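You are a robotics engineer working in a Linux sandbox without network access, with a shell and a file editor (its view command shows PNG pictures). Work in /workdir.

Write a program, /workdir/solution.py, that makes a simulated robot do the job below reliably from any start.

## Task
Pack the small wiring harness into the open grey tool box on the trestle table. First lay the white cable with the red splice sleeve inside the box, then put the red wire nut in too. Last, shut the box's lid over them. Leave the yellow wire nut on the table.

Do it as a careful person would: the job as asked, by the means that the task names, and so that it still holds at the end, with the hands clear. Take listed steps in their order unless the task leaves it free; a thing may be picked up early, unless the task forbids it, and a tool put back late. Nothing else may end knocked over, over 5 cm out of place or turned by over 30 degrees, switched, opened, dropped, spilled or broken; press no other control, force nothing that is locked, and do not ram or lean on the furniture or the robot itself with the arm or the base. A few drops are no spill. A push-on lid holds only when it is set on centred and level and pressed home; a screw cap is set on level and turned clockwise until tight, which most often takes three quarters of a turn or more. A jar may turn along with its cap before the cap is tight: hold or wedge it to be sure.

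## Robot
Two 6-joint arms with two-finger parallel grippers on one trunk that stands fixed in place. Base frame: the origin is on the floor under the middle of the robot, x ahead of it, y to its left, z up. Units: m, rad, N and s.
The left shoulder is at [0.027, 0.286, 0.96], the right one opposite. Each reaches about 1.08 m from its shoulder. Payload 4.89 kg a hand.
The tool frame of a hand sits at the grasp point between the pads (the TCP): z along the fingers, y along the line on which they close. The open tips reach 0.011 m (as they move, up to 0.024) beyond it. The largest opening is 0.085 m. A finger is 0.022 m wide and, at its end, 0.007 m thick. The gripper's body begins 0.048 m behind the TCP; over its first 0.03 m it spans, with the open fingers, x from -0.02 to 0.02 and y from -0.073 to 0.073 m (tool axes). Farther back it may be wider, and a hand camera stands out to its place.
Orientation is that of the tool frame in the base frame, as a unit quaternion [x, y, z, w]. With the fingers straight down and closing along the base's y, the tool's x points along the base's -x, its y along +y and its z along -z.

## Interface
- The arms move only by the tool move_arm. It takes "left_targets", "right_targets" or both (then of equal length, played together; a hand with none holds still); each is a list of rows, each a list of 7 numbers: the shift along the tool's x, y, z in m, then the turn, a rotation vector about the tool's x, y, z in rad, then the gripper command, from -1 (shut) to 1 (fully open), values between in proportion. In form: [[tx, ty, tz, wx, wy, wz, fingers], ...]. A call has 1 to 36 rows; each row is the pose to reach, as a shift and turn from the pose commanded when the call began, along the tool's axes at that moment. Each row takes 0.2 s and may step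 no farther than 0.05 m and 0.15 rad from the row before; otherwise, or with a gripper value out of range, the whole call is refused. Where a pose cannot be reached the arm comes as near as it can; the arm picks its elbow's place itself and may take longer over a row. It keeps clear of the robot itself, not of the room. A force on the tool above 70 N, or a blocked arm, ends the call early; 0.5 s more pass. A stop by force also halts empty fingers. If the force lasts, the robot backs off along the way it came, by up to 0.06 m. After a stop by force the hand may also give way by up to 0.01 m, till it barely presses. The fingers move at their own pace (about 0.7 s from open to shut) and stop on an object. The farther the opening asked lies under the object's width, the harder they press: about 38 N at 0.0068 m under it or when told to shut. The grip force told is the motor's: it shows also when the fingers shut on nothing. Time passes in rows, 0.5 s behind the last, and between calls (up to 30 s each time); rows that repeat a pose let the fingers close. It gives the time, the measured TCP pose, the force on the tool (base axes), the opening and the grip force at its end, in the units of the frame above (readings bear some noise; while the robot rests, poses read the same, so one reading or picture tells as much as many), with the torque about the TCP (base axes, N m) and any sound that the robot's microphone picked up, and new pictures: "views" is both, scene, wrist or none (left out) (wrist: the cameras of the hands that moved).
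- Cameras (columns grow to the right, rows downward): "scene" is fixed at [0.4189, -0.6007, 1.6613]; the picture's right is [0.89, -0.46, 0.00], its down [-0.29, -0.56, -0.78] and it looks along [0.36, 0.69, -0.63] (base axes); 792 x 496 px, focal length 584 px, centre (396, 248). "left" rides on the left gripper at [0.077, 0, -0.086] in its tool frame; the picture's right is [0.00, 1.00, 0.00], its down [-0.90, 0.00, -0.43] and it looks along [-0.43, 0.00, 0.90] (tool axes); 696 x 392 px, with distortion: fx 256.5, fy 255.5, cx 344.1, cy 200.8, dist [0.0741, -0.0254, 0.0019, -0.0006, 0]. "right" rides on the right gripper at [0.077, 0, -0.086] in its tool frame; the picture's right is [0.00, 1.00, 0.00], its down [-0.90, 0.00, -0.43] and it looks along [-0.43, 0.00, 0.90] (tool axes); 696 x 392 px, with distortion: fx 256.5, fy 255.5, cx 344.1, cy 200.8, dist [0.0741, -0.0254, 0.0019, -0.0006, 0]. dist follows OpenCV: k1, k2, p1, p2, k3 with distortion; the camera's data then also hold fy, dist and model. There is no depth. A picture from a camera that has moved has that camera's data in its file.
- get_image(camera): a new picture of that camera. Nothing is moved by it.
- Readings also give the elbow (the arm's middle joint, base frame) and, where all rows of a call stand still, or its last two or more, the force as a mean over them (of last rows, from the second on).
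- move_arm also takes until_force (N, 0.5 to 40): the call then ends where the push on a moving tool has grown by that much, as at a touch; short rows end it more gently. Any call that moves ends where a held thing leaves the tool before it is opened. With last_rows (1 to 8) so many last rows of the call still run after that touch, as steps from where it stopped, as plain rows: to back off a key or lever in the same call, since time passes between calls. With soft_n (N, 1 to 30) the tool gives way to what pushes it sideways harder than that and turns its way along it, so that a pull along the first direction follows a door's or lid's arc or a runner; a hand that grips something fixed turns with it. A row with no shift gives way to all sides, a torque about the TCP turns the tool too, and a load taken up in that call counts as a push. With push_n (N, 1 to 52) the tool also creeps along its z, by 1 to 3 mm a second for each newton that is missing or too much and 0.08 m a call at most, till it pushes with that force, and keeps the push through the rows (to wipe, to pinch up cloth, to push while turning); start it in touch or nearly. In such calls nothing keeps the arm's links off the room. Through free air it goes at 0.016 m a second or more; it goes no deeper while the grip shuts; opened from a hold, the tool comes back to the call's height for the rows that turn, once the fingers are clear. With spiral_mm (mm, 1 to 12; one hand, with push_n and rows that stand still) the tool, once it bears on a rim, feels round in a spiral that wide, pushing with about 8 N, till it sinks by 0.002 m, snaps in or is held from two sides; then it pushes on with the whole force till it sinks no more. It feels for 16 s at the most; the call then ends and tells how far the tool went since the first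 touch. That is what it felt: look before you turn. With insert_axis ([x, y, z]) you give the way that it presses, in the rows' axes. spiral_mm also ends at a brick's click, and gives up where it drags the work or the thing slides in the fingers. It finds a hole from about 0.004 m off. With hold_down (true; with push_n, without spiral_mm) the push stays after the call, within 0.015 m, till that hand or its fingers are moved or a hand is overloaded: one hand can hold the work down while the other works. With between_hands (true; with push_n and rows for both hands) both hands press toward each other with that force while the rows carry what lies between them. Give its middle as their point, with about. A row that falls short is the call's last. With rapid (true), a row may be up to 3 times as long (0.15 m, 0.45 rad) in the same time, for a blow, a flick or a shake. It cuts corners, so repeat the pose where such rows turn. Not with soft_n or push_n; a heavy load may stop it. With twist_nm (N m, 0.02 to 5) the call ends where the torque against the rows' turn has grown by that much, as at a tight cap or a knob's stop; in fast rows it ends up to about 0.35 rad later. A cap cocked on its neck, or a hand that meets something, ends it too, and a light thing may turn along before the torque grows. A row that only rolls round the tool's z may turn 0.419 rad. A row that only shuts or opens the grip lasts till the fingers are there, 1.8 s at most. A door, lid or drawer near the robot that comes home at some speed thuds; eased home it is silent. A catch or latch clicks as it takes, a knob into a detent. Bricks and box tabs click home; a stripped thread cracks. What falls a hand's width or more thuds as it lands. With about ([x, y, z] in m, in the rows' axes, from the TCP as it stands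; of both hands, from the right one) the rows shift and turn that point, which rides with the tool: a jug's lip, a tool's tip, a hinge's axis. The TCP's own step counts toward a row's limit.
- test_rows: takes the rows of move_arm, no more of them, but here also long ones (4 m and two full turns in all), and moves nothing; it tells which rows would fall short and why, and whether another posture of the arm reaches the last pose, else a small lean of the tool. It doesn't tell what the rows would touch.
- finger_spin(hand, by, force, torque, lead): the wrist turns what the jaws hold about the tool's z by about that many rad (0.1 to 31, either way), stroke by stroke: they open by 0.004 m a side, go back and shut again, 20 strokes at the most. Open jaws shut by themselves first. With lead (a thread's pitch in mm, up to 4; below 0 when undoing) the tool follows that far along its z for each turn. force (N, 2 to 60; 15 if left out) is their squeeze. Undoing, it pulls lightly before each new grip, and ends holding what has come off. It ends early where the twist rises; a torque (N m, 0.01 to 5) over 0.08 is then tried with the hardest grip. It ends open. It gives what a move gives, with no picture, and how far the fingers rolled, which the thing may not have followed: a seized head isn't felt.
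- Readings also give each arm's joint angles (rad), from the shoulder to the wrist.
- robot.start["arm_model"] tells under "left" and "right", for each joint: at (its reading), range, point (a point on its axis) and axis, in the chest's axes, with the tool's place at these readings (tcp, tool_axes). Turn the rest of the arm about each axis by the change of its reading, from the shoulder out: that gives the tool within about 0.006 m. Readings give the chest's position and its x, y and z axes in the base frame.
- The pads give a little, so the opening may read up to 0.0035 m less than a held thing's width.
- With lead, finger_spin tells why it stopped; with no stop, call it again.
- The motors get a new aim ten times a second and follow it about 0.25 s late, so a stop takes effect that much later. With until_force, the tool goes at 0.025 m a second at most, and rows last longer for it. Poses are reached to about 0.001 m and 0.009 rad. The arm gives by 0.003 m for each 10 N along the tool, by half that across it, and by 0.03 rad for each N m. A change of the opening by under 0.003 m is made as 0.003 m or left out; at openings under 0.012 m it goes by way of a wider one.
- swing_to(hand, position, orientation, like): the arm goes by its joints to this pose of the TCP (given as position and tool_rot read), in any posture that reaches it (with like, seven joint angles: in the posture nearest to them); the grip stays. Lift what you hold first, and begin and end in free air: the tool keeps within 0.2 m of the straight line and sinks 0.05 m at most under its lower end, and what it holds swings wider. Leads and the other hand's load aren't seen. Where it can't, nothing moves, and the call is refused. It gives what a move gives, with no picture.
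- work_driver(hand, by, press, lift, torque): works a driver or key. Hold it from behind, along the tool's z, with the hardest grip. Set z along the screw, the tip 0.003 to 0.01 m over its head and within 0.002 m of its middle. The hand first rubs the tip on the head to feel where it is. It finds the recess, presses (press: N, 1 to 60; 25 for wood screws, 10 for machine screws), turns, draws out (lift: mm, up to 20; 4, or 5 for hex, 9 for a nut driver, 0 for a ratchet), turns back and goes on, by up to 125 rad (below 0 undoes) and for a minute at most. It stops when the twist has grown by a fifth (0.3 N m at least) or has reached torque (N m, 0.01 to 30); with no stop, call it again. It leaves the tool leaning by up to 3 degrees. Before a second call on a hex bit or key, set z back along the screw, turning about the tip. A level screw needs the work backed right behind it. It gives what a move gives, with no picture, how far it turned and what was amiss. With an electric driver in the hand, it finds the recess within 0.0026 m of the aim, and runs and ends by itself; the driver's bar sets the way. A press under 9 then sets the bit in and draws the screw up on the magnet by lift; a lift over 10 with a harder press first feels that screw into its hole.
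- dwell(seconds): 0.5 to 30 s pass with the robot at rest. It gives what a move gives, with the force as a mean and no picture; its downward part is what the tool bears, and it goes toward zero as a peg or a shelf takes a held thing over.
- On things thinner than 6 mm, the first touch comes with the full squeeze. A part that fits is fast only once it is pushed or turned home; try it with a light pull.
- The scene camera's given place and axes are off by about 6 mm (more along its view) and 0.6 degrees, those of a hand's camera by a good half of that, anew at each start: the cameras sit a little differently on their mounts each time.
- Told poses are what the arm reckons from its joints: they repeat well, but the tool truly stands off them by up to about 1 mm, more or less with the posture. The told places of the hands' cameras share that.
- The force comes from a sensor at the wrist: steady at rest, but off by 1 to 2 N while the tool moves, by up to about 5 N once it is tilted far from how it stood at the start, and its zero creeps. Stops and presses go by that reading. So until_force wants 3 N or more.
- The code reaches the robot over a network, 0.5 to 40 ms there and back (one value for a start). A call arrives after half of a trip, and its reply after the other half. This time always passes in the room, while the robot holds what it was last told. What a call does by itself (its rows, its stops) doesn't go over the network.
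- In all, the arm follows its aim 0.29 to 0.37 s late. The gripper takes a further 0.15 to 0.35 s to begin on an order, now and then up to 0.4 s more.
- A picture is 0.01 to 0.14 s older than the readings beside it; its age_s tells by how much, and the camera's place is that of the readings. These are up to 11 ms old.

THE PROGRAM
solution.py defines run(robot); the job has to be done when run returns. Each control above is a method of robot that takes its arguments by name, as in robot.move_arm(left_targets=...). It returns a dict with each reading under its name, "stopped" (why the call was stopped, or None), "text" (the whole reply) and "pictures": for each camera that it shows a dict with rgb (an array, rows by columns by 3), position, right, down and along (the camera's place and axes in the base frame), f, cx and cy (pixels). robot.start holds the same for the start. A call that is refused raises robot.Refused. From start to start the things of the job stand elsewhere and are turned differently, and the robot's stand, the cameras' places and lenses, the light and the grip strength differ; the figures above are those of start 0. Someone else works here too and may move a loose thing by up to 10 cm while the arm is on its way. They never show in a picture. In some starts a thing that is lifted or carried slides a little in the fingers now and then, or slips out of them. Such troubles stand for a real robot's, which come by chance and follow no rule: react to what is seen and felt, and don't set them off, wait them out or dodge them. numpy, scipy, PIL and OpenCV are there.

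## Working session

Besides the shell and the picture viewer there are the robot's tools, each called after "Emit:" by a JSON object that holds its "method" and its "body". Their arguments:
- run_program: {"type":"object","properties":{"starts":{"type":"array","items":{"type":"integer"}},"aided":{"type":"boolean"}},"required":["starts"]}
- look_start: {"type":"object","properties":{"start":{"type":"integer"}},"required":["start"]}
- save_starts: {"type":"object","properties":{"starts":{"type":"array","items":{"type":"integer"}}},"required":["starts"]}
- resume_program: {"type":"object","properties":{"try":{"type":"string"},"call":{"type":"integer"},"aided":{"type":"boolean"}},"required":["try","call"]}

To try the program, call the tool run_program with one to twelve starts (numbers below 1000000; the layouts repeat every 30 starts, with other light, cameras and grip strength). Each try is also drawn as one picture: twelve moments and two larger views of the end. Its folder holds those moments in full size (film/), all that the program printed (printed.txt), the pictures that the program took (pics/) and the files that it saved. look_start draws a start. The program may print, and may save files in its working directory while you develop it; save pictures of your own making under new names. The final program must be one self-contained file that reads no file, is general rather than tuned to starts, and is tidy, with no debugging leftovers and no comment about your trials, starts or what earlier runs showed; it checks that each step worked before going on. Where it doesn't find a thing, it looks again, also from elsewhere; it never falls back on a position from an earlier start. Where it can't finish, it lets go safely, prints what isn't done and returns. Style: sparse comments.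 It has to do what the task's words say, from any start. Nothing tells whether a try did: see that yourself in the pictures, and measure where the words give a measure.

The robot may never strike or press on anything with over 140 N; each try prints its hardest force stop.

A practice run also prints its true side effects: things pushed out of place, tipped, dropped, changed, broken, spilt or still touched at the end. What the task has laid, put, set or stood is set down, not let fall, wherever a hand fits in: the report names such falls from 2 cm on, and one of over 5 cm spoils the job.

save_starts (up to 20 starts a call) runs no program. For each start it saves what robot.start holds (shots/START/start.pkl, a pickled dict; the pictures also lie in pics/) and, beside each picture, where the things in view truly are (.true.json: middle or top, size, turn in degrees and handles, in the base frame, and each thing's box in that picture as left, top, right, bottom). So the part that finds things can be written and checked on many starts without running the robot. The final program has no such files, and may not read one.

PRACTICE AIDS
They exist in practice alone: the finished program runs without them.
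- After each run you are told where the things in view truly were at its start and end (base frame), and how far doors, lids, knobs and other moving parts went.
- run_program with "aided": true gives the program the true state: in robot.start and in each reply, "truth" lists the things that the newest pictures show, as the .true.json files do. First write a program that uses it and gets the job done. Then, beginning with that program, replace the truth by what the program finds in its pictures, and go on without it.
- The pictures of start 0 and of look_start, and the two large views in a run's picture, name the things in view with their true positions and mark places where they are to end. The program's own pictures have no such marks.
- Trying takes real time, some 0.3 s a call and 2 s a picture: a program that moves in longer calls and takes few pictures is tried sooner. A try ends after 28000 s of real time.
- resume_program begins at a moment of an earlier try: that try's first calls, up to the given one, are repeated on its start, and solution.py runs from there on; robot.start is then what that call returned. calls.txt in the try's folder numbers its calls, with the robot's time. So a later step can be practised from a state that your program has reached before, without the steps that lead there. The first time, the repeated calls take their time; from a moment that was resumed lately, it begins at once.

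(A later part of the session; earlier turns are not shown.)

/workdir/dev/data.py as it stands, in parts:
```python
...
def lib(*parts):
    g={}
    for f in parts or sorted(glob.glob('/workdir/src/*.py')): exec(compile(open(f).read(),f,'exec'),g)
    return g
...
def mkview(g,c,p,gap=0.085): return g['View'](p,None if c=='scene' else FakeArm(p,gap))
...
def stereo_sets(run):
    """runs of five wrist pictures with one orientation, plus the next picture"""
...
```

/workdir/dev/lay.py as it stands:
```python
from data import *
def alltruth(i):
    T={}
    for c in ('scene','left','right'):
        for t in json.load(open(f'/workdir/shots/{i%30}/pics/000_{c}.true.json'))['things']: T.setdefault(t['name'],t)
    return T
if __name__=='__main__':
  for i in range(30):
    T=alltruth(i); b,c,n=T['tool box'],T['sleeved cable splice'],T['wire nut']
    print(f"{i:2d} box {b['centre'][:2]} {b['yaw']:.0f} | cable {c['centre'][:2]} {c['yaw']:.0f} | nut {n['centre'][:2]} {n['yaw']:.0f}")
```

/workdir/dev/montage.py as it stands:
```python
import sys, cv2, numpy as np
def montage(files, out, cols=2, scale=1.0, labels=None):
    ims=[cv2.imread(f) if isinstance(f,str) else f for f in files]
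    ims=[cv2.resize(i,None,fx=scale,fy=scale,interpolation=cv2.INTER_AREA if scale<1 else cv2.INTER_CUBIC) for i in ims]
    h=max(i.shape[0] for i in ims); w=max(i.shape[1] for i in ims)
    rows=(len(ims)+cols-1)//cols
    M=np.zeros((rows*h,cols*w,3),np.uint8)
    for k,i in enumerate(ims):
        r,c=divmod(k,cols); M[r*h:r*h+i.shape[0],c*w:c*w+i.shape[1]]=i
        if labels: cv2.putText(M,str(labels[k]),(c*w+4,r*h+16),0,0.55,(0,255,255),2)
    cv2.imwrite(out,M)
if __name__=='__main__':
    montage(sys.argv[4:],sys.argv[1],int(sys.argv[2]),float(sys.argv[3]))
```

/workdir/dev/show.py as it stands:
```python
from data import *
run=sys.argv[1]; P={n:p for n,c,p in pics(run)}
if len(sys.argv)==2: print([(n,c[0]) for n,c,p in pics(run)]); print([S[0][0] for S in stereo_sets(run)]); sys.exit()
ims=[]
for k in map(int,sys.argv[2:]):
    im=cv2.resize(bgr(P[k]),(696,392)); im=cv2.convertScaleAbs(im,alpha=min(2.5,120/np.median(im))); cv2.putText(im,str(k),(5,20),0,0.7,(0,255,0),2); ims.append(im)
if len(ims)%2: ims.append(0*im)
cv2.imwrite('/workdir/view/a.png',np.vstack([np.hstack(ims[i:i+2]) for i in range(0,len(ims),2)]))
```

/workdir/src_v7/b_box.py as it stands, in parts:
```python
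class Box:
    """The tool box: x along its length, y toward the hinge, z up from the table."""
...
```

```bash
cd /workdir && cat src/a_head.py src/b_box.py src/c_view.py
```

```text
"""Pack the sleeved cable and the red wire nut into the tool box, then shut its lid."""
import copy
import itertools
from collections import deque, namedtuple

import cv2
import numpy as np
from scipy import ndimage, spatial
from scipy.spatial.transform import Rotation

UP = np.array([0.0, 0.0, 1.0])
TABLE = 0.775
CLUTTER = 0.15  # height allowed for things on the table that have not been measured
SIDEWAYS = 0.58  # farther to a side than this there may be a wall
FULL_GAP, GRIP_GAP = 0.085, 0.016
CAMERA = np.array([0.077, 0.0, -0.086])
CAMERA_PITCH = np.arcsin(0.43)
STEREO = 0.04 * np.array([[1, 0, 0], [0, 1, 0], [-1, 0, 0], [0, -1, 0]])


class Failed(Exception):
    pass


def unit(v):
    v = np.asarray(v, float)
    return v / np.maximum(np.linalg.norm(v, axis=-1, keepdims=True), 1e-12)


def dot(a, b):
    return (a * b).sum(-1)


def heading(angle):
    angle = np.asarray(angle, float)
    return np.stack([np.cos(angle), np.sin(angle), np.zeros_like(angle)], -1)


def frame(z, x):
    z, x = np.broadcast_arrays(unit(z), x)
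    x = unit(x - z * dot(x, z)[..., None])
    return np.stack([x, np.cross(z, x), z], -1)


def turn(vector):
    return Rotation.from_rotvec(vector).as_matrix()


def grid(*axes):
    return [a.ravel() for a in np.meshgrid(*axes, indexing="ij")]


def slab(points, low, high):
    """Signed distance to an axis-aligned block."""
    d = np.maximum(np.asarray(low) - points, points - np.asarray(high))
    return np.linalg.norm(np.maximum(d, 0), axis=-1) + np.minimum(d.max(-1), 0)


class Box:
    """The tool box: x along its length, y toward the hinge, z up from the table."""

    LENGTH, WIDTH, HEIGHT, FLOOR = 0.2, 0.101, 0.123, 0.004
    HINGE = np.array([0.0, 0.106, 0.124])
    LID_REACH, LID_DEPTH, OPEN = 0.208, 0.0555, np.radians(105)

    def __init__(self, x, y, yaw):
        self.pose = np.array([x, y, yaw])
        self.origin = np.array([x, y, TABLE])
        self.axes = turn([0, 0, yaw])

    def world(self, points):
        return self.origin + np.asarray(points, float) @ self.axes.T

    def local(self, points):
        return (np.asarray(points, float) - self.origin) @ self.axes

    @staticmethod
    def lid_axes(angle):
        """Columns: along the hinge, out from the hinge, out of the lid's top."""
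        c, s = np.cos(angle), np.sin(angle)
        return np.array([[1, 0, 0], [0, -c, s], [0, s, c]])

    def on_lid(self, points, angle):
        return self.world(self.HINGE + np.asarray(points, float) @ self.lid_axes(angle).T)

    def floor(self):
        x, y = grid(np.arange(-0.15, 0.151, 0.025), np.arange(-0.045, 0.046, 0.015))
        return self.world(np.column_stack([x, y, np.full(len(x), self.FLOOR)]))

    def apart(self, other):
        """How far a corner lies from the same corner of another box, at the most."""
        corners = np.column_stack(grid([-self.LENGTH, self.LENGTH], [-self.WIDTH, self.WIDTH], [0]))
        return np.linalg.norm(self.world(corners) - other.world(corners), axis=1).max()

    def holds(self, points):
        p = self.local(points)
        return (np.abs(p[..., :2]) < [self.LENGTH, self.WIDTH]).all(-1) & (p[..., 2] < self.HEIGHT)

    def body_distance(self, points):
        p = self.local(points)
        outer = slab(p, [-self.LENGTH, -self.WIDTH - 0.01, -1], [self.LENGTH, self.WIDTH + 0.006, self.HEIGHT])
        inner = slab(p, [0.007 - self.LENGTH, 0.006 - self.WIDTH, -1], [self.LENGTH - 0.007, self.WIDTH - 0.006, 1])
        return np.maximum(outer, -inner)

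    def lid_distance(self, points, angle):
        p = (self.local(points) - self.HINGE) @ self.lid_axes(angle)
        shell = slab(p, [-0.203, -0.003, -0.003], [0.203, self.LID_REACH + 0.003, self.LID_DEPTH])
        latches = slab(p, [-0.15, self.LID_REACH, -0.012], [0.15, self.LID_REACH + 0.012, 0.026])
        handle = slab(p, [-0.085, 0.09, 0], [0.085, 0.125, 0.088])
        return np.minimum(shell, np.minimum(latches, handle))

    def distance(self, points):
        return np.minimum(self.body_distance(points), self.lid_distance(points, self.OPEN))

    def hides(self, points, eye):
        """Whether the body or the lid, taken as solid, stands between the points and an eye."""
        def crossed(a, b, low, high):
            ends = (np.array([low, high])[:, None] - a) / np.where(np.abs(b - a) < 1e-9, 1e-9, b - a)
            return np.maximum(ends.min(0).max(-1), 0) < np.minimum(ends.max(0).min(-1), 1)

        a, b, axes = self.local(points), self.local(eye), self.lid_axes(self.OPEN)
        x, y = self.LENGTH - 0.005, self.WIDTH - 0.005
        body = [-x, -y, 0], [x, y, self.HEIGHT - 0.002]
        lid = [-x, 0.004, 0.002], [x, self.LID_REACH - 0.005, self.LID_DEPTH - 0.005]
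        return crossed(a, b, *body) | crossed((a - self.HINGE) @ axes, (b - self.HINGE) @ axes, *lid)


class View:
    """A picture without its lens distortion, with the hand that took it masked out."""

    def __init__(self, picture, arm=None):
        self.eye = np.array(picture["position"], float)
        self.axes = np.array([picture["right"], picture["down"], picture["along"]], float)
        fx, fy = picture["f"], picture.get("fy", picture["f"])
        self.K = np.array([[fx, 0, picture["cx"]], [0, fy, picture["cy"]], [0, 0, 1]])
        self.rgb = np.asarray(picture["rgb"], np.float32)
        self.height, self.width = self.rgb.shape[:2]
        clear = np.ones((self.height, self.width), np.uint8)
        if "dist" in picture:
            maps = cv2.initUndistortRectifyMap(self.K, np.array(picture["dist"], float), None, self.K,
                                               (self.width, self.height), cv2.CV_32FC1)
            self.rgb = np.clip(cv2.remap(self.rgb, *maps, cv2.INTER_CUBIC, borderMode=cv2.BORDER_REPLICATE), 0, 255)
            clear = cv2.remap(clear, *maps, cv2.INTER_NEAREST)
        if arm:
            self.hide_hand(clear, arm)
        self.clear = cv2.erode(clear, np.ones((7, 7), np.uint8), borderValue=0) > 0
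        self.log = np.log(blur(self.rgb, 0.7) + 6)
        self.red = redness(self.log) > 0.38
        self.tensors = {}

    def sketch(self):
        """A light copy that tells only where the picture is red."""
        view = copy.copy(self)
        view.rgb = view.log = view.tensors = None
        return view

    def hide_hand(self, clear, arm):
        tip, half = tip_reach(arm.gap), arm.gap / 2
        for s in (-1, 1):
            finger = ((-0.016, 0.016), (s * (half - 0.005), s * (half + 0.014)), (tip + 0.005, tip - 0.04))
            links = ((-0.022, 0.022), (s * max(0, half - 0.014), s * 0.078), (tip - 0.034, -0.07))
            for block in (finger, links, ((-0.025, 0.025), (0, s * 0.04), (-0.055, -0.07))):
                corners = arm.p + np.array(list(itertools.product(*block))) @ arm.R.T
                local = (corners - self.eye) @ self.axes.T
                local[:, 2] = np.maximum(local[:, 2], 0.004)
                pixels = (local / local[:, 2:]) @ self.K[:2].T
                cv2.fillConvexPoly(clear, cv2.convexHull(pixels.astype(np.int32)), 0)

    def project(self, points):
        local = (np.asarray(points) - self.eye) @ (self.K @ self.axes).T
        return np.where(local[..., 2:] > 0.02, local[..., :2] / np.maximum(local[..., 2:], 0.02), -1e4)

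    def ray(self, pixels):
        pixels = np.asarray(pixels, float)
        return unit(np.concatenate([pixels, np.ones_like(pixels[..., :1])], -1) @ np.linalg.inv(self.K @ self.axes).T)

    def at_height(self, pixels, z):
        ray = self.ray(pixels)
        return self.eye + ray * ((z - self.eye[2]) / np.minimum(ray[..., 2], -1e-3))[..., None]

    def scale(self, point):
        """Metres per pixel at a point."""
        return float((point - self.eye) @ self.axes[2]) / self.K[0, 0]

    def index(self, pixels):
        """Rows and columns for pixels; those outside fall on the masked border."""
        return (np.clip(pixels[..., 1] + 0.5, 0, self.height - 1).astype(int),
                np.clip(pixels[..., 0] + 0.5, 0, self.width - 1).astype(int))

    def sees(self, points):
        return self.clear[self.index(self.project(points))]

    def edges(self, sigma):
        """Products of the picture's relative gradients (xx, xy, yy) at a scale."""
        if sigma not in self.tensors:
            image = np.log(blur(self.rgb, sigma) + 15)
            dx, dy = (cv2.Sobel(image, cv2.CV_32F, *d, scale=sigma / 8) for d in ((1, 0), (0, 1)))
            self.tensors[sigma] = np.dstack([(dx * dx).mean(-1), (dx * dy).mean(-1), (dy * dy).mean(-1)])
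        return self.tensors[sigma]

    def colours(self, points):
        return self.log[self.index(self.project(points))]

    def plane(self, origin, right, down):
        """The homography from a grid in space to the picture."""
        return self.K @ self.axes @ np.stack([right, down, origin - self.eye], 1)


def warp(image, homography, size):
    return cv2.warpPerspective(image, homography, size, flags=cv2.INTER_LINEAR | cv2.WARP_INVERSE_MAP)


def blur(image, sigma):
    return cv2.GaussianBlur(image, (0, 0), sigma)


def relief(views, centre, radius=0.17, cell=0.0012):
    """Points on the edges of what stands around a place, by plane-sweep stereo."""
    count = int(2 * radius / cell)
    size, eye = (count, count), views[0].eye
    corner = np.array([centre[0] - radius, centre[1] - radius, TABLE])

    def sweep(view, image, height):
        share = 1 - height / (eye[2] - TABLE)
        return warp(image, view.plane(eye + (corner - eye) * share, [cell * share, 0, 0], [0, cell * share, 0]), size)

    details = []
    for view in views:
        level = np.median(sweep(view, view.rgb, 0)[sweep(view, view.clear.astype(np.float32), 0) > 0.99])
        image = np.log(blur(view.rgb, 0.8) / level + 0.3)
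        details.append(np.dstack([image - blur(image, 2.5), view.clear.astype(np.float32)]))
    first = sweep(views[0], details[0], 0)
    energy = blur((first[..., :3] ** 2).sum(-1), 2.0) + 1e-5
    on_table, off_table, costs, heights = np.full((4, *size), np.inf, np.float32)
    for height in np.arange(-0.012, CLUTTER + 0.012, 0.003):
        others = [sweep(view, detail, height) for view, detail in zip(views[1:], details[1:])]
        errors = np.array([blur(((other - first)[..., :3] ** 2).sum(-1), 2.0) / energy for other in others])
        errors[np.array([other[..., 3] <= 0.99 for other in others])] = np.nan
        # A mark on the table matches in every view; a raised edge may be hidden from one of two opposite views.
        worst = np.nan_to_num(errors).max(0)
        if height < 0.007:
            on_table = np.minimum(on_table, worst)
        else:
            cost = np.nan_to_num(np.fmin(errors[:2], errors[2:]), nan=9).mean(0) + 0.05 * worst
            heights[cost < costs] = height
            costs, off_table = np.minimum(costs, cost), np.minimum(off_table, worst)
    flat = on_table < np.clip(1.2 * off_table, 0.2, 0.55)
    image = sweep(views[0], blur(views[0].rgb, 1.0), 0)
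    slopes = [cv2.Sobel(image * 16, cv2.CV_32F, *d).astype(np.int16) for d in ((1, 0), (0, 1))]
    steepness = np.hypot(*np.float32(slopes)).max(-1)
    edges = (cv2.Canny(*slopes, 40, 80, L2gradient=True) > 0) & (steepness > 0.4 * ndimage.maximum_filter(steepness, 11))
    raised = edges & (first[..., 3] > 0.99) & (costs < 0.4) & ~flat
    rows, columns = np.nonzero(raised)
    share = 1 - heights[raised] / (eye[2] - TABLE)
    points = eye + (corner + cell * np.stack([columns, rows, 0 * rows], 1) - eye) * share[:, None]
    return points[spatial.cKDTree(points).query_ball_point(points, 0.01, return_length=True) >= 10]
```

```bash
cd /workdir && cd dev && python3 show.py 042_start205 239 241 247 249 && cd .. && python3 dev/brief.py 042 | sed -n '/205/,/207/p' | head -60; cat dev/t_fp.py
```

```text
042_start205 box[1, -1] L C l13 g12 SLIP@70z0.97 thud nogo L C l12 g12 SLIP@113z0.98 thud nogo L C l12 g10 set | L N l18 g24 thud g0 HOOK[0.99 0.34]->[1.029 0.381 0.782] L L N l39 r- norake g28 thud g0 HOOK[0.98 0.37]->[0.777 0.333 0.788] L L H L m-none H H H H H H H H H H L H L H H L m-none L L L L L L L H H H H H Not done: put the red wire nut in, shut the lid (the red wire nut was not found)
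042_start207 box[5, -2] L C l17 g12 set | L N l34 r- g15 thud g0 HOOK[ 0.74 -0.16]->[ 0.678 -0.119 0.786] L L N0.779 l- r- l- r- norake L N0.779 l- r- l- r- norake L N0.779 l- r- l- r- norake L N0.779 l- r- l- r- norake L N0.779 | click shut 
from data import *
from lay import alltruth
import re
g=lib(); Box=g['Box']; out=[]; crops=[]
for d in sorted(glob.glob('/workdir/runs/01[2-6]_*')):
    run=d.split('/')[-1]; i=int(run.split('start')[1]); T=alltruth(i); b=T['tool box']; box=Box(*b['centre'][:2],np.radians(b['yaw']))
    for n,c,p in pics(run)[:12]:
        v=mkview(g,c,p)
        for s in g['sightings'](g['Nut'],v,box):
            if np.linalg.norm(s.place[:2]-T['wire nut']['centre'][:2])>0.05 and s.rating>0.3 and np.linalg.norm(s.place[:2])<1.3:
                x,y=s.patch.middle.astype(int); im=cv2.copyMakeBorder(v.rgb.astype(np.uint8)[:,:,::-1],20,20,20,20,0)[y:y+40,x:x+40]
                out.append((s.rating,run,n,c,cv2.resize(im,None,fx=3,fy=3,interpolation=cv2.INTER_CUBIC),s.patch.area(0.782)))
out.sort(key=lambda o:-o[0]); print(len(out),sum(o[5]>4e-4 for o in out))
montage([o[4] for o in out[:40]],'/workdir/view/a.png',10,1,[f'{o[0]:.2f} {o[5]*1e4:.1f}' for o in out[:40]])
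```

View /workdir/view/a.png

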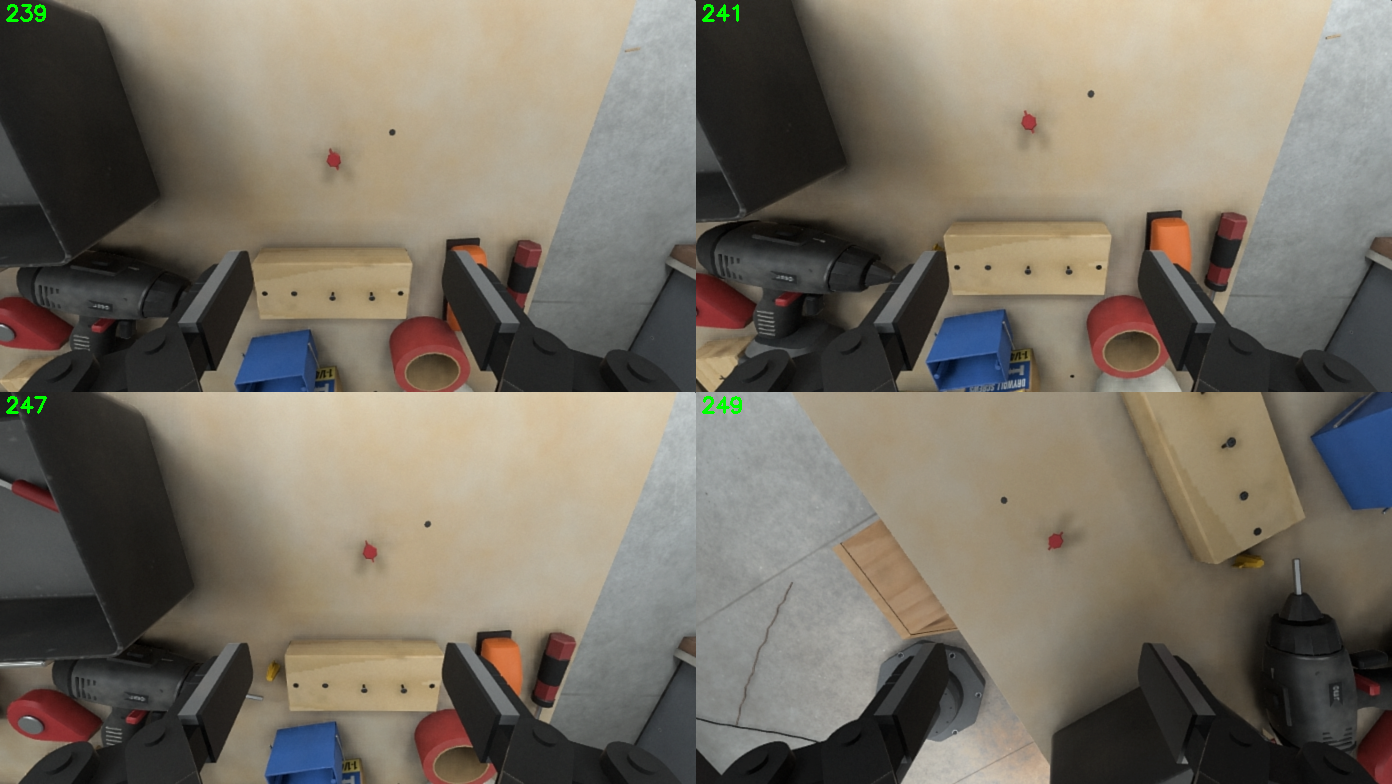

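```bash
cd /workdir && cat dev/data.py dev/lay.py; cat src/e_plan.py
```

```text
import pickle,glob,json,numpy as np,cv2,sys
sys.path.insert(0,'/workdir/dev')
from montage import montage
STARTS=[60, 62, 63, 67, 69, 71, 73, 76, 80, 85, 87, 89]
def load(i): return pickle.load(open(glob.glob(f'/workdir/runs/006_start{i}/**/data.pkl',recursive=True)[0],'rb'))
def truth(i):
    T={}
    for t in json.load(open(f'/workdir/shots/{i%30}/pics/000_scene.true.json'))['things']: T.setdefault(t['name'],t)
    return T
def bgr(p): return np.ascontiguousarray(p['rgb'][:,:,::-1])
def lib(*parts):
    g={}
    for f in parts or sorted(glob.glob('/workdir/src/*.py')): exec(compile(open(f).read(),f,'exec'),g)
    return g
class FakeArm:
    def __init__(s,p,gap=0.085):
        ax=np.array([p['right'],p['down'],p['along']]); a=np.arcsin(0.43)
        Rc=np.array([[0,1,0],[-np.cos(a),0,-np.sin(a)],[-np.sin(a),0,np.cos(a)]])
        s.R=ax.T@Rc; s.p=np.array(p['position'])-s.R@[0.077,0,-0.086]; s.gap=gap
def mkview(g,c,p,gap=0.085): return g['View'](p,None if c=='scene' else FakeArm(p,gap))
def topview(g,v,centre,radius=0.17,cell=0.0008,z=0.775):
    n=int(2*radius/cell); im=g['warp'](v.rgb*(0.5+0.5*v.clear[...,None]).astype(np.float32),v.plane(np.array([centre[0]-radius,centre[1]-radius,z]),[cell,0,0],[0,cell,0]),(n,n))
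    return np.ascontiguousarray(np.clip(im*110/np.median(im[im>0]),0,255).astype(np.uint8)[:,:,::-1])
def drawpts(im,P,centre,radius=0.17,cell=0.0008):
    col=cv2.applyColorMap(np.clip((P[:,2]-0.775)/0.1*255,0,255).astype(np.uint8)[:,None],cv2.COLORMAP_JET)[:,0]
    for q,c in zip(P,col): cv2.circle(im,(int((q[0]-centre[0]+radius)/cell),int((q[1]-centre[1]+radius)/cell)),1,tuple(map(int,c)),-1)
def pics(run):
    out=[]
    for f in sorted(glob.glob(f'/workdir/runs/{run}/pics/*.png'),key=lambda f:(int(f.split('/')[-1].split('_')[0]),f)):
        p=json.load(open(f[:-4]+'.json')); p['rgb']=cv2.imread(f)[:,:,::-1]; n,c=f.split('/')[-1][:-4].split('_'); out.append((int(n),c,p))
    return out
def stereo_sets(run):
    """runs of five wrist pictures with one orientation, plus the next picture"""
    P=[q for q in pics(run) if q[1]!='scene']; S=[]; i=0
    while i+4<len(P):
        e=[np.array(q[2]['position']) for q in P[i:i+5]]
        if np.abs(np.array(e[1:])-e[0]-[[.04,0,0],[0,.04,0],[-.04,0,0],[0,-.04,0]]).max()<0.006: S.append(P[i:i+6]); i+=5
        else: i+=1
    return S
from data import *
def alltruth(i):
    T={}
    for c in ('scene','left','right'):
        for t in json.load(open(f'/workdir/shots/{i%30}/pics/000_{c}.true.json'))['things']: T.setdefault(t['name'],t)
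    return T
if __name__=='__main__':
  for i in range(30):
    T=alltruth(i); b,c,n=T['tool box'],T['sleeved cable splice'],T['wire nut']
    print(f"{i:2d} box {b['centre'][:2]} {b['yaw']:.0f} | cable {c['centre'][:2]} {c['yaw']:.0f} | nut {n['centre'][:2]} {n['yaw']:.0f}")
Seat = namedtuple("Seat", "cost arm p R centre axis")
Hold = namedtuple("Hold", "cost arm grasp hand awkward")


def cramped(room, plenty):
    """The cost of having less than plenty of room."""
    return np.maximum(plenty - room, 0) ** 2 / plenty * 1.5


class Planner:
    """Knows what stands where, and finds poses and paths that keep clear of it."""

    def __init__(self):
        self.box = None
        self.tried = []  # where the finger tips were at earlier grasps
        self.random = np.random.default_rng(0)

    def leeway(self, arm, p, R, hand):
        """Least distances from the arm to the level of the table's clutter, and to the box."""
        centres, radii = arm.balls(p, R, hand)
        over = (np.abs(self.box.local(centres)[..., :2]) < [Box.LENGTH, Box.WIDTH]).all(-1)
        distances = np.where(over, 1, centres[..., 2] - TABLE - CLUTTER), self.box.distance(centres)
        return np.stack([(distance - radii).min(-1) for distance in distances], -1)

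    def clearance(self, arm, p, R, hand):
        return np.where(arm.reaches(p, R), self.leeway(arm, p, R, hand).min(-1), -1)

    def route(self, arm, goal, hand, margin=0.02):
        """The shortest clear path to a pose that is found by way of up to three other poses."""
        start = (arm.p, arm.R)
        ends = [self.leeway(arm, *pose, hand) - 0.003 for pose in (start, goal)]

        def clear(poses):
            p, R = arm.trace(poses, 0.012)
            gone, left = (np.linalg.norm(p - pose[0], axis=1, keepdims=True) for pose in (start, goal))
            needed = np.minimum(margin, np.minimum(ends[0] + 0.2 * gone, ends[1] + 0.2 * left))
            return (self.leeway(arm, p, R, hand) > needed).all() and (arm.reaches(p, R) | (gone[:, 0] < 0.04)).all()

        def length(poses):
            places = np.array([pose[0] for pose in poses])
            return np.linalg.norm(np.diff(places, axis=0) * [1, 1, 2], axis=1).sum()

        if clear([start, goal]):
            return [goal]
        for count, spread in ((1, 0.08), (2, 0.1), (2, 0.2), (3, 0.25)):
            paths = []
            for _ in range(250):
                p, R = arm.between(start, goal, np.sort(np.clip(self.random.uniform(-0.3, 1.3, count), 0, 1)))
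                offsets = self.random.normal(0, spread, (count, 3)) * [1, 1, 0.6]
                offsets[:, 2] = np.abs(offsets[:, 2])
                paths.append([start, *zip(p + offsets, R), goal])
            for path in sorted(paths, key=length):
                p, R = (np.array(part) for part in zip(*path[1:-1]))
                if (self.clearance(arm, p, R, hand) > margin).all() and clear(path):
                    return path[1:]
        return None

    def viewpoints(self, arm, target, hand, higher=0.0):
        """Poses from which the hand's camera looks down on a target, the best first."""
        height, slant, bearing, roll, raised = grid(
            higher + np.array([0.31, 0.35, 0.41]), np.radians([0, 10, 20, 30, 42]), np.radians(np.arange(0, 360, 45)),
            np.radians(np.arange(0, 360, 20)), np.radians([0, 12]))
        eye = np.r_[target[:2], TABLE] + height[:, None] * (UP + np.tan(slant)[:, None] * heading(bearing))
        R = frame(target - eye, heading(roll)) @ turn(np.outer(CAMERA_PITCH - raised, [0, 1, 0]))
        p = eye - R @ CAMERA
        fit = arm.sprawl(p, R) < SIDEWAYS
        for shift in STEREO:
            keep = np.flatnonzero(fit)
            fit[keep] = self.clearance(arm, p[keep] + shift, R[keep], hand) > 0.02
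        sight = eye[:, None] + np.linspace(0, 0.9, 30)[:, None] * (target - eye)[:, None]
        fit &= self.box.distance(sight).min(1) > 0.004
        effort = np.abs(arm.solve(p, R)[0][:, 5] - arm.solve(arm.p, arm.R)[0][5])
        cost = 2 * slant + 4 * height + 0.06 * effort + 0.5 * np.arccos(-R[:, 2, 2])
        return [(p[i], R[i]) for i in np.argsort(cost) if fit[i]]

    @staticmethod
    def above(p, R):
        """Where the hand, drawn back along its fingers from a low pose, has cleared the clutter."""
        return p + R[..., 2] * ((TABLE + CLUTTER + 0.05 - p[..., 2]) / R[..., 2, 2])[..., None]

    def room(self, arm, p, R, hand, tops=(), shares=(0, 0.03, 0.07, 0.14, 0.25, 0.45, 0.7, 1)):
        """Clearance on the way down to low poses: to the box, the table and columns under the points `tops`."""
        columns = np.concatenate([np.reshape(tops, (-1, 3)) - drop * UP for drop in np.arange(0, CLUTTER, 0.004)])
        columns = spatial.cKDTree(np.unique(np.round(columns[columns[:, 2] > TABLE] / 0.0015), axis=0) * 0.0015)
        low, radii = arm.balls(p, R, hand)
        large, rooms = radii > 0.0125, []
        for share in shares:
            centres = arm.balls(p + share * (self.above(p, R) - p), R, hand)[0] if share else low
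            room = np.minimum(self.box.distance(centres), np.where(large, centres[..., 2] - TABLE, 1)) - radii
            near = columns.query(centres, distance_upper_bound=0.08)[0] - radii
            rooms.append(np.minimum(room, np.where(large & (near > 0), 0.6 * near, near)).min(-1))
        return np.min(rooms, 0)

    def overreach(self, arm, p, R):
        """The cost of standing out farther to a side, on the way to low poses, than an upright hand would."""
        needed = np.maximum(SIDEWAYS, np.abs(p[:, 1]) + 0.21)
        return 0.6 * np.maximum(arm.sprawl(self.above(p, R), R) - needed, 0)

    def rate_grasps(self, arm, target, choices):
        """Costs, room and poses for rows of yaw, pitch, tilt and the shifts along the pads and between them."""
        item, long = target.item, target.item.half_length > 0
        yaw, pitch, tilt, aside, offset = choices.T
        R = frame(-UP, heading(yaw)) @ turn(np.outer(pitch, [0, 1, 0])) @ turn(np.outer(tilt, [1, 0, 0]))
        waist = np.r_[target.centre[:2], target.ground + min(target.height / 2, 0.01)]
        p = waist + aside[:, None] * R[..., 0] + offset[:, None] * R[..., 1]
        p = p + R[..., 2] * ((target.ground + 0.001 + lowest_tip(R, item.opening) - p[:, 2]) / R[:, 2, 2])[:, None]
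        # A short item whose middle is not well between the pads is squeezed out of them.
        cover = np.where(long, 1, np.minimum(0.01 - np.abs(aside), tip_reach(0) - dot(waist - p, R[..., 2])))
        fit = (cover > 0) & arm.reaches(p, R) & arm.reaches(self.above(p, R), R)
        room, closed = np.full((2, len(p)), -1.0)
        room[fit] = self.room(arm, p[fit], R[fit], hand_balls(item.opening), target.clutter)
        closed[fit] = self.room(arm, p[fit], R[fit], hand_balls(GRIP_GAP), target.clutter, shares=[0])
        cost = (0.012 * np.abs(pitch) + 0.02 * (1 + len(self.tried)) * np.abs(tilt)
                + 0.003 * ((aside / item.aside) ** 2 + (offset / 0.003) ** 2 + np.sin(yaw - target.bearing) ** 2)
                + cramped(room, 0.012) + cramped(closed, 0.005) + 1.5 * cramped(cover, 0.007)
                + self.overreach(arm, p, R) + 0.0004 * np.abs(arm.solve(p, R)[0][:, 5]))
        for tip in self.tried:
            cost += 0.005 * np.exp(-((finger_tips(p, R, item.opening) - tip) ** 2).sum(-1) / 0.008 ** 2).sum(-1)
        return cost, room, p, R

    def search(self, rate, choices, spread):
        """Rate rows of choices, then random ones ever closer to the best; returns what `rate` does, the cheapest first."""
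        rated = rate(choices)
        for share in (1, 0.6, 0.3):
            more = self.random.normal(np.repeat(choices[np.argsort(rated[0])[:20]], 15, 0), share * np.array(spread))
            choices, rated = np.vstack([choices, more]), [np.concatenate(pair) for pair in zip(rated, rate(more))]
        return sorted(zip(*rated), key=lambda row: row[0])

    def grasps(self, arm, target):
        """Grasps along the fingers: (cost, position, orientation), the best first."""
        item, long = target.item, target.item.half_length > 0
        choices = np.column_stack(grid(
            target.bearing + np.radians(np.arange(0, 360, 180 if long else 15)),
            np.radians([0, -10, 10, -20, 20, -30, 30, -42, 42]),
            np.radians([0, -10, 10, -20, 20] if target.standing else [0]), [0, -item.aside, item.aside], [0]))
        spread = 0.1 * (not long), 0.07, 0.05 * target.standing, 0.4 * item.aside, 0.0015
        found = self.search(lambda rows: self.rate_grasps(arm, target, rows), choices, spread)
        return [(cost, p, R) for cost, room, p, R in found if room > -0.004]

    def free(self, target, points):
        """Level distance from points to the box and to what stands around a target."""
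        clutter = target.clutter[self.box.distance(target.clutter) > 0.015]
        level = spatial.cKDTree(clutter[:, :2]).query(points[..., :2])[0]
        return np.minimum(self.box.distance(points), np.minimum(level, 0.1))

    def way_out(self, target, hold):
        """The level shift that takes a gripped item out from under whatever may overhang it, and the lift after it."""
        arm, (p, R), ways = hold.arm, hold.grasp, heading(np.radians(np.arange(0, 360, 20)))
        shifts = np.vstack([np.zeros(3), 0.008 * ways, 0.016 * ways])
        turns, hand = np.broadcast_to(R, (len(shifts), 3, 3)), hand_balls(GRIP_GAP)
        room = np.min([self.room(arm, p + share * shifts, turns, hand, target.clutter) for share in (0.5, 1)], 0)
        cost = (cramped(room, 0.006) + 0.5 * cramped(self.free(target, target.centre + shifts), 0.028)
                + 0.05 * np.linalg.norm(shifts, axis=1))
        shift = shifts[np.where(arm.reaches(p + shifts, turns), cost, 9).argmin()]
        for upright in (1, 0.7, 0.4, 0):
            lift = 0.04 * unit(upright * UP - (1 - upright) * R[:, 2])
            if arm.reaches(p + shift + lift, R) and self.room(arm, p + shift + lift, R, hand) > 0.008:
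                break
        return shift, lift

    def gains(self, arm, target, bearings):
        """How much more in the open and within easy reach an item is after a stroke in each direction."""
        places = target.centre + np.vstack([np.zeros(3), 0.05 * heading(bearings)])
        ease = self.free(target, places) - 0.5 * np.maximum(np.linalg.norm(places - arm.base, axis=1) - 0.95, 0)
        return ease[1:] - ease[0]

    def rate_rakes(self, arm, target, choices):
        """Costs, room and strokes for rows of bearing, lean, pitch, roll and the tip's place behind and beside an item."""
        bearing, lean, pitch, roll, behind, beside = choices.T
        away, across, gains = heading(bearing), heading(bearing + np.pi / 2), self.gains(arm, target, bearing)
        R = frame(np.tan(pitch)[:, None] * across - np.tan(lean)[:, None] * away - UP, heading(bearing + roll))
        tip = target.centre + beside[:, None] * across - behind[:, None] * away
        start = tip - tip_reach(0) * R[..., 2]
        start[:, 2] = target.ground + 0.002 + lowest_tip(R, 0)
        end = start + (behind[:, None] + 0.04) * away
        deep, wide = (np.abs(dot(R[..., 0], v)) * 0.011 + np.abs(dot(R[..., 1], v)) * 0.007 for v in (away, across))
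        hook, cover = behind - deep, wide + 0.9 * target.item.half_length - np.abs(beside)
        fit = (gains > 0.01) & (hook > 0.003) & (cover > 0.001) & (self.box.holds(tip) == self.box.holds(target.centre))
        fit &= arm.reaches(start, R) & arm.reaches(end, R) & arm.reaches(self.above(start, R), R)
        clutter, room = target.clutter[self.box.distance(target.clutter) > 0.015], np.full(len(R), -1.0)
        room[fit] = np.min([self.room(arm, p[fit], R[fit], hand_balls(0), clutter) for p in (start, end)], 0)
        cost = (0.015 * np.abs(lean) + 0.01 * np.abs(pitch) + 0.1 * np.abs(beside) - 0.5 * gains + cramped(room, 0.005)
                + cramped(hook, 0.012) + cramped(cover, 0.006) + 0.3 * self.overreach(arm, start, R))
        return cost, room, start, end, R

    def rakes(self, arm, target, least_room):
        """Strokes on which the shut fingers draw an item out into the open: (start, end, orientation), the best first."""
        long = target.item.half_length > 0
        bearings = target.bearing + np.radians([90, 270] if long else np.arange(0, 360, 30))
        choices = np.column_stack(grid(
            bearings[np.argsort(-self.gains(arm, target, bearings))[:5]], np.radians([0, 15, 25, 35, 45]),
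            np.radians([0, -20, 20]), np.radians(np.arange(0, 360, 45)), [0.022, 0.016, 0.011],
            np.array([0, -1, 1]) * (0.07 if long else 0.005)))
        spread = 0.2 * (not long), 0.08, 0.12, 0.25, 0.003, 0.002
        found = self.search(lambda rows: self.rate_rakes(arm, target, rows), choices, spread)
        return [stroke for _, room, *stroke in found if room > least_room]

    def seats(self, arm, target, grasp, hand, site):
        """Poses that set a held item down on one of a site's spots, the cheapest first."""
        item, (spots, tops) = target.item, site
        square = self.box.pose[2] - target.bearing
        swings = np.add.outer([0, 180], [0, -15, 15, -30, 30]).ravel() if item.half_length else np.arange(0, 360, 30)
        spot, swing, roll, pitch = grid(
            np.arange(len(spots)), square + np.radians(swings), np.radians([0, -9, 9, -18, 18]),
            np.radians([0] if item.half_length else [0, -12, 12, -24, 24]))
        centre = spots[spot] + item.mark * UP
        turns = turn(np.outer(swing, UP)) @ turn(np.outer(roll, target.axis) + np.outer(pitch, np.cross(UP, target.axis)))
        # The jaws square the item to themselves, so it is upright when they close along a level line.
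        closing = grasp[1][:, 1]
        level = turn(np.cross(closing, unit(closing * [1, 1, 0])))
        p, R = centre + turns @ level @ (grasp[0] - target.centre), turns @ level @ grasp[1]
        p[:, 2] = np.maximum(p[:, 2], spots[spot, 2] + 0.002 + lowest_tip(R, item.opening))
        effort = np.abs(arm.solve(p, R)[0][:, 5] - arm.solve(*grasp)[0][5])
        cost = 0.0006 * effort + 0.025 * np.hypot(roll, pitch) + 0.004 * np.linalg.norm(p - grasp[0], axis=1)
        keep = np.flatnonzero(arm.reaches(p, R) & arm.reaches(self.above(p, R), R) & (R[:, 2, 2] < -0.7))
        rough = self.room(arm, p[keep], R[keep], hand[hand[:, 3] > 0.011], tops, shares=[0])
        keep = keep[np.argsort(cost[keep] + cramped(rough, 0.025))[:400]]
        room = self.room(arm, p[keep], R[keep], hand, tops)
        cost[keep] += cramped(room, 0.025)
        best = sorted(keep[room > 0.003], key=cost.item)
        return [Seat(cost[i], arm, p[i], R[i], centre[i], turns[i] @ target.axis) for i in best]

    def handling(self, arm, target, site):
        """The grasp that is best together with its seat, or None."""
        item, best, leans = target.item, None, []
        line = item.line(target.centre, target.axis)
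        for cost, p, R in self.grasps(arm, target):
            if len(leans) >= (9 if item.half_length else 4) or best and best.cost < cost + 0.003:
                break
            if all(np.linalg.norm(R[2] - lean) > 0.15 for lean in leans):
                leans.append(R[2])
                load = np.column_stack([(line - p) @ R, np.full(len(line), 0.012)])
                hand = np.vstack([hand_balls(item.opening), load])
                seats = self.seats(arm, target, (p, R), hand, site)
                if seats and (not best or cost + seats[0].cost < best.cost):
                    best = Hold(cost + seats[0].cost, arm, (p, R), hand, cost > 0.02)
        return best

    def lid_sweeps(self, arm):
        """Paths on which the shut fingers tip the lid from behind and follow it down: (cost, poses), the best first."""
        box, hand = self.box, hand_balls(0)
        along, first, last, roll = grid(
            np.arange(-0.15, 0.151, 0.05), np.radians([0, 8, 16, 22, 28, 34, 40]), np.radians([0, 15]),
            np.radians(np.arange(0, 360, 15)))
        room, poses = np.ones(len(along)), []
        for angle, behind in [(Box.OPEN, 0.025)] + [(angle, 0) for angle in np.linspace(Box.OPEN, np.radians(10), 14)]:
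            _, out, normal = (box.axes @ box.lid_axes(angle)).T
            corner = box.on_lid(np.outer(along, [1, 0, 0]) + [0, Box.LID_REACH, Box.LID_DEPTH + behind], angle)
            lean = last + (first - last) * np.clip((angle - 0.2) / 1.2, 0, 1)
            z = unit(np.tan(lean)[:, None] * unit((corner - arm.base) * [1, 1, 0]) - UP)
            inward = np.where((z @ normal > 0)[:, None], z, -out)
            tip = corner + 0.027 * inward + 0.01 * unit(normal - (inward @ normal)[:, None] * inward)
            p, R = tip - tip_reach(0) * z, frame(z, heading(roll))
            centres, radii = arm.balls(p, R, hand)
            near = np.minimum(box.lid_distance(centres, angle), box.body_distance(centres)) - radii
            room = np.minimum(room, np.where(arm.reaches(p, R), near[:, radii > 0.016].min(1), -1))
            poses.append((p, R))
        entry = poses[0][0] - 0.08 * poses[0][1][..., 2], poses[0][1]
        seat = poses[-1][0] - 0.06 * UP, poses[-1][1]
        rolls = np.array([arm.solve(*pose)[0][:, 5] for pose in [entry] + poses])
        fit = (room > 0.004) & (self.clearance(arm, *entry, hand) > 0.008) & arm.reaches(*seat)
        fit &= (np.abs(np.diff(rolls, axis=0)) < 1).all(0)
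        cost = 0.1 * np.abs(along) + 0.01 * first + 0.04 * last + 0.001 * np.abs(rolls[0]) - np.minimum(room, 0.02)
        return [(cost[i], [(p[i], R[i]) for p, R in [entry] + poses]) for i in np.argsort(cost) if fit[i]]
```

```bash
cd /workdir/dev && cat > t_high.py <<'EOF'
from data import *
from lay import alltruth
g=lib(); Box=g['Box']; np.set_printoptions(precision=3,suppress=True)
import re
for d in sys.argv[1:]:
    run=d.split('/')[-1]; i=int(run.split('start')[1]); T=alltruth(i); b=T['tool box']; box=Box(*b['centre'][:2],np.radians(b['yaw']))
    for S in stereo_sets(run):
        V=[mkview(g,c,p) for _,c,p in S]
        for first in g['sightings'](g['Nut'],V[0],box):
            if first.rating<=0.2: continue
            seen=[s for s in (g['best_near'](g['Nut'],v,box,first.place,0.025) for v in V) if s]
            if len(seen)<4: continue
            c,_,miss=g['triangulate']([s.patch for s in seen]); r=np.mean([s.rating for s in seen])
            if miss>0.004 or r<0.3: continue
            print(run,S[0][0],'rise %.3f'%(c[2]-0.775),'rating %.2f'%r,c[:2],'from nut %.3f'%np.linalg.norm(c[:2]-T['wire nut']['centre'][:2]),flush=True)
EOF
ls -d ../runs/029_* ../runs/03[0-5]_* ../runs/04[0-2]_* | wc -l; nproc
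ls -d ../runs/029_* ../runs/03[0-5]_* ../runs/04[0-2]_* | timeout 560 xargs -P 4 -n 4 python3 t_high.py > ../view/high.txt; sort -k4 -n ../view/high.txt | awk '{print $4}' | uniq -c; awk '$4>0.017' ../view/high.txt
```

```text
72
2
      1 -0.006
      2 -0.002
      1 -0.001
      2 -0.000
      2 0.000
      5 0.001
     14 0.002
     10 0.003
     15 0.004
     14 0.005
     10 0.006
     16 0.007
     11 0.008
     14 0.009
     15 0.010
     10 0.011
      7 0.012
      5 0.013
      9 0.014
      7 0.015
      4 0.016
      3 0.017
      2 0.018
      1 0.019
      1 0.021
      3 0.023
      1 0.024
      1 0.026
      1 0.028
      1 0.029
      2 0.049
      1 0.051
      1 0.052
      5 0.053
      6 0.054
      3 0.055
      2 0.057
      2 0.058
      1 0.059
      1 0.061
      2 0.066
030_start244 16 rise 0.055 rating 0.70 [0.977 0.048] from nut 0.198
030_start244 48 rise 0.066 rating 0.80 [0.97  0.054] from nut 0.189
031_start249 48 rise 0.055 rating 0.63 [ 0.927 -0.   ] from nut 0.217
033_start277 115 rise 0.061 rating 0.75 [0.921 0.002] from nut 0.237
035_start285 57 rise 0.028 rating 0.50 [ 0.984 -0.069] from nut 0.198
040_start192 47 rise 0.018 rating 1.00 [0.965 0.182] from nut 0.003
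040_start192 76 rise 0.021 rating 1.00 [0.963 0.183] from nut 0.005
040_start205 89 rise 0.019 rating 1.00 [0.823 0.071] from nut 0.344
040_start205 105 rise 0.023 rating 1.00 [0.823 0.071] from nut 0.344
040_start205 119 rise 0.023 rating 1.00 [0.823 0.071] from nut 0.344
040_start205 133 rise 0.023 rating 1.00 [0.823 0.071] from nut 0.344
040_start205 156 rise 0.024 rating 1.00 [0.825 0.019] from nut 0.385
041_start297 42 rise 0.049 rating 0.66 [0.929 0.05 ] from nut 0.332
035_start286 175 rise 0.053 rating 0.36 [1.192 0.042] from nut 0.290
035_start286 190 rise 0.054 rating 0.38 [1.191 0.043] from nut 0.289
035_start286 206 rise 0.054 rating 0.40 [1.191 0.043] from nut 0.288
035_start286 221 rise 0.053 rating 0.35 [1.192 0.042] from nut 0.290
035_start286 237 rise 0.054 rating 0.37 [1.19  0.043] from nut 0.288
035_start286 252 rise 0.054 rating 0.40 [1.191 0.043] from nut 0.289
040_start207 139 rise 0.051 rating 0.58 [0.929 0.048] from nut 0.333
035_start286 267 rise 0.054 rating 0.35 [1.191 0.043] from nut 0.288
040_start207 162 rise 0.053 rating 0.80 [0.933 0.054] from nut 0.327
035_start286 282 rise 0.053 rating 0.39 [1.191 0.042] from nut 0.290
035_start286 297 rise 0.052 rating 0.37 [1.193 0.042] from nut 0.291
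040_start207 216 rise 0.049 rating 0.70 [0.93  0.048] from nut 0.334
035_start286 312 rise 0.053 rating 0.40 [1.192 0.042] from nut 0.290
040_start207 238 rise 0.054 rating 0.79 [0.928 0.05 ] from nut 0.332
040_start181 141 rise 0.059 rating 0.33 [ 0.907 -0.35 ] from nut 0.666
040_start181 169 rise 0.058 rating 0.57 [ 0.905 -0.348] from nut 0.665
040_start181 199 rise 0.055 rating 0.60 [0.933 0.049] from nut 0.268
040_start181 199 rise 0.058 rating 0.67 [ 1.188 -0.016] from nut 0.388
042_start194 91 rise 0.057 rating 0.46 [ 0.977 -0.002] from nut 0.272
040_start187 175 rise 0.066 rating 0.59 [0.921 0.003] from nut 0.235
042_start194 123 rise 0.057 rating 0.43 [ 0.977 -0.002] from nut 0.271
042_start189 16 rise 0.018 rating 1.00 [0.834 0.198] from nut 0.001
042_start205 185 rise 0.029 rating 1.00 [0.776 0.333] from nut 0.259
042_start205 239 rise 0.026 rating 1.00 [0.776 0.333] from nut 0.259
```

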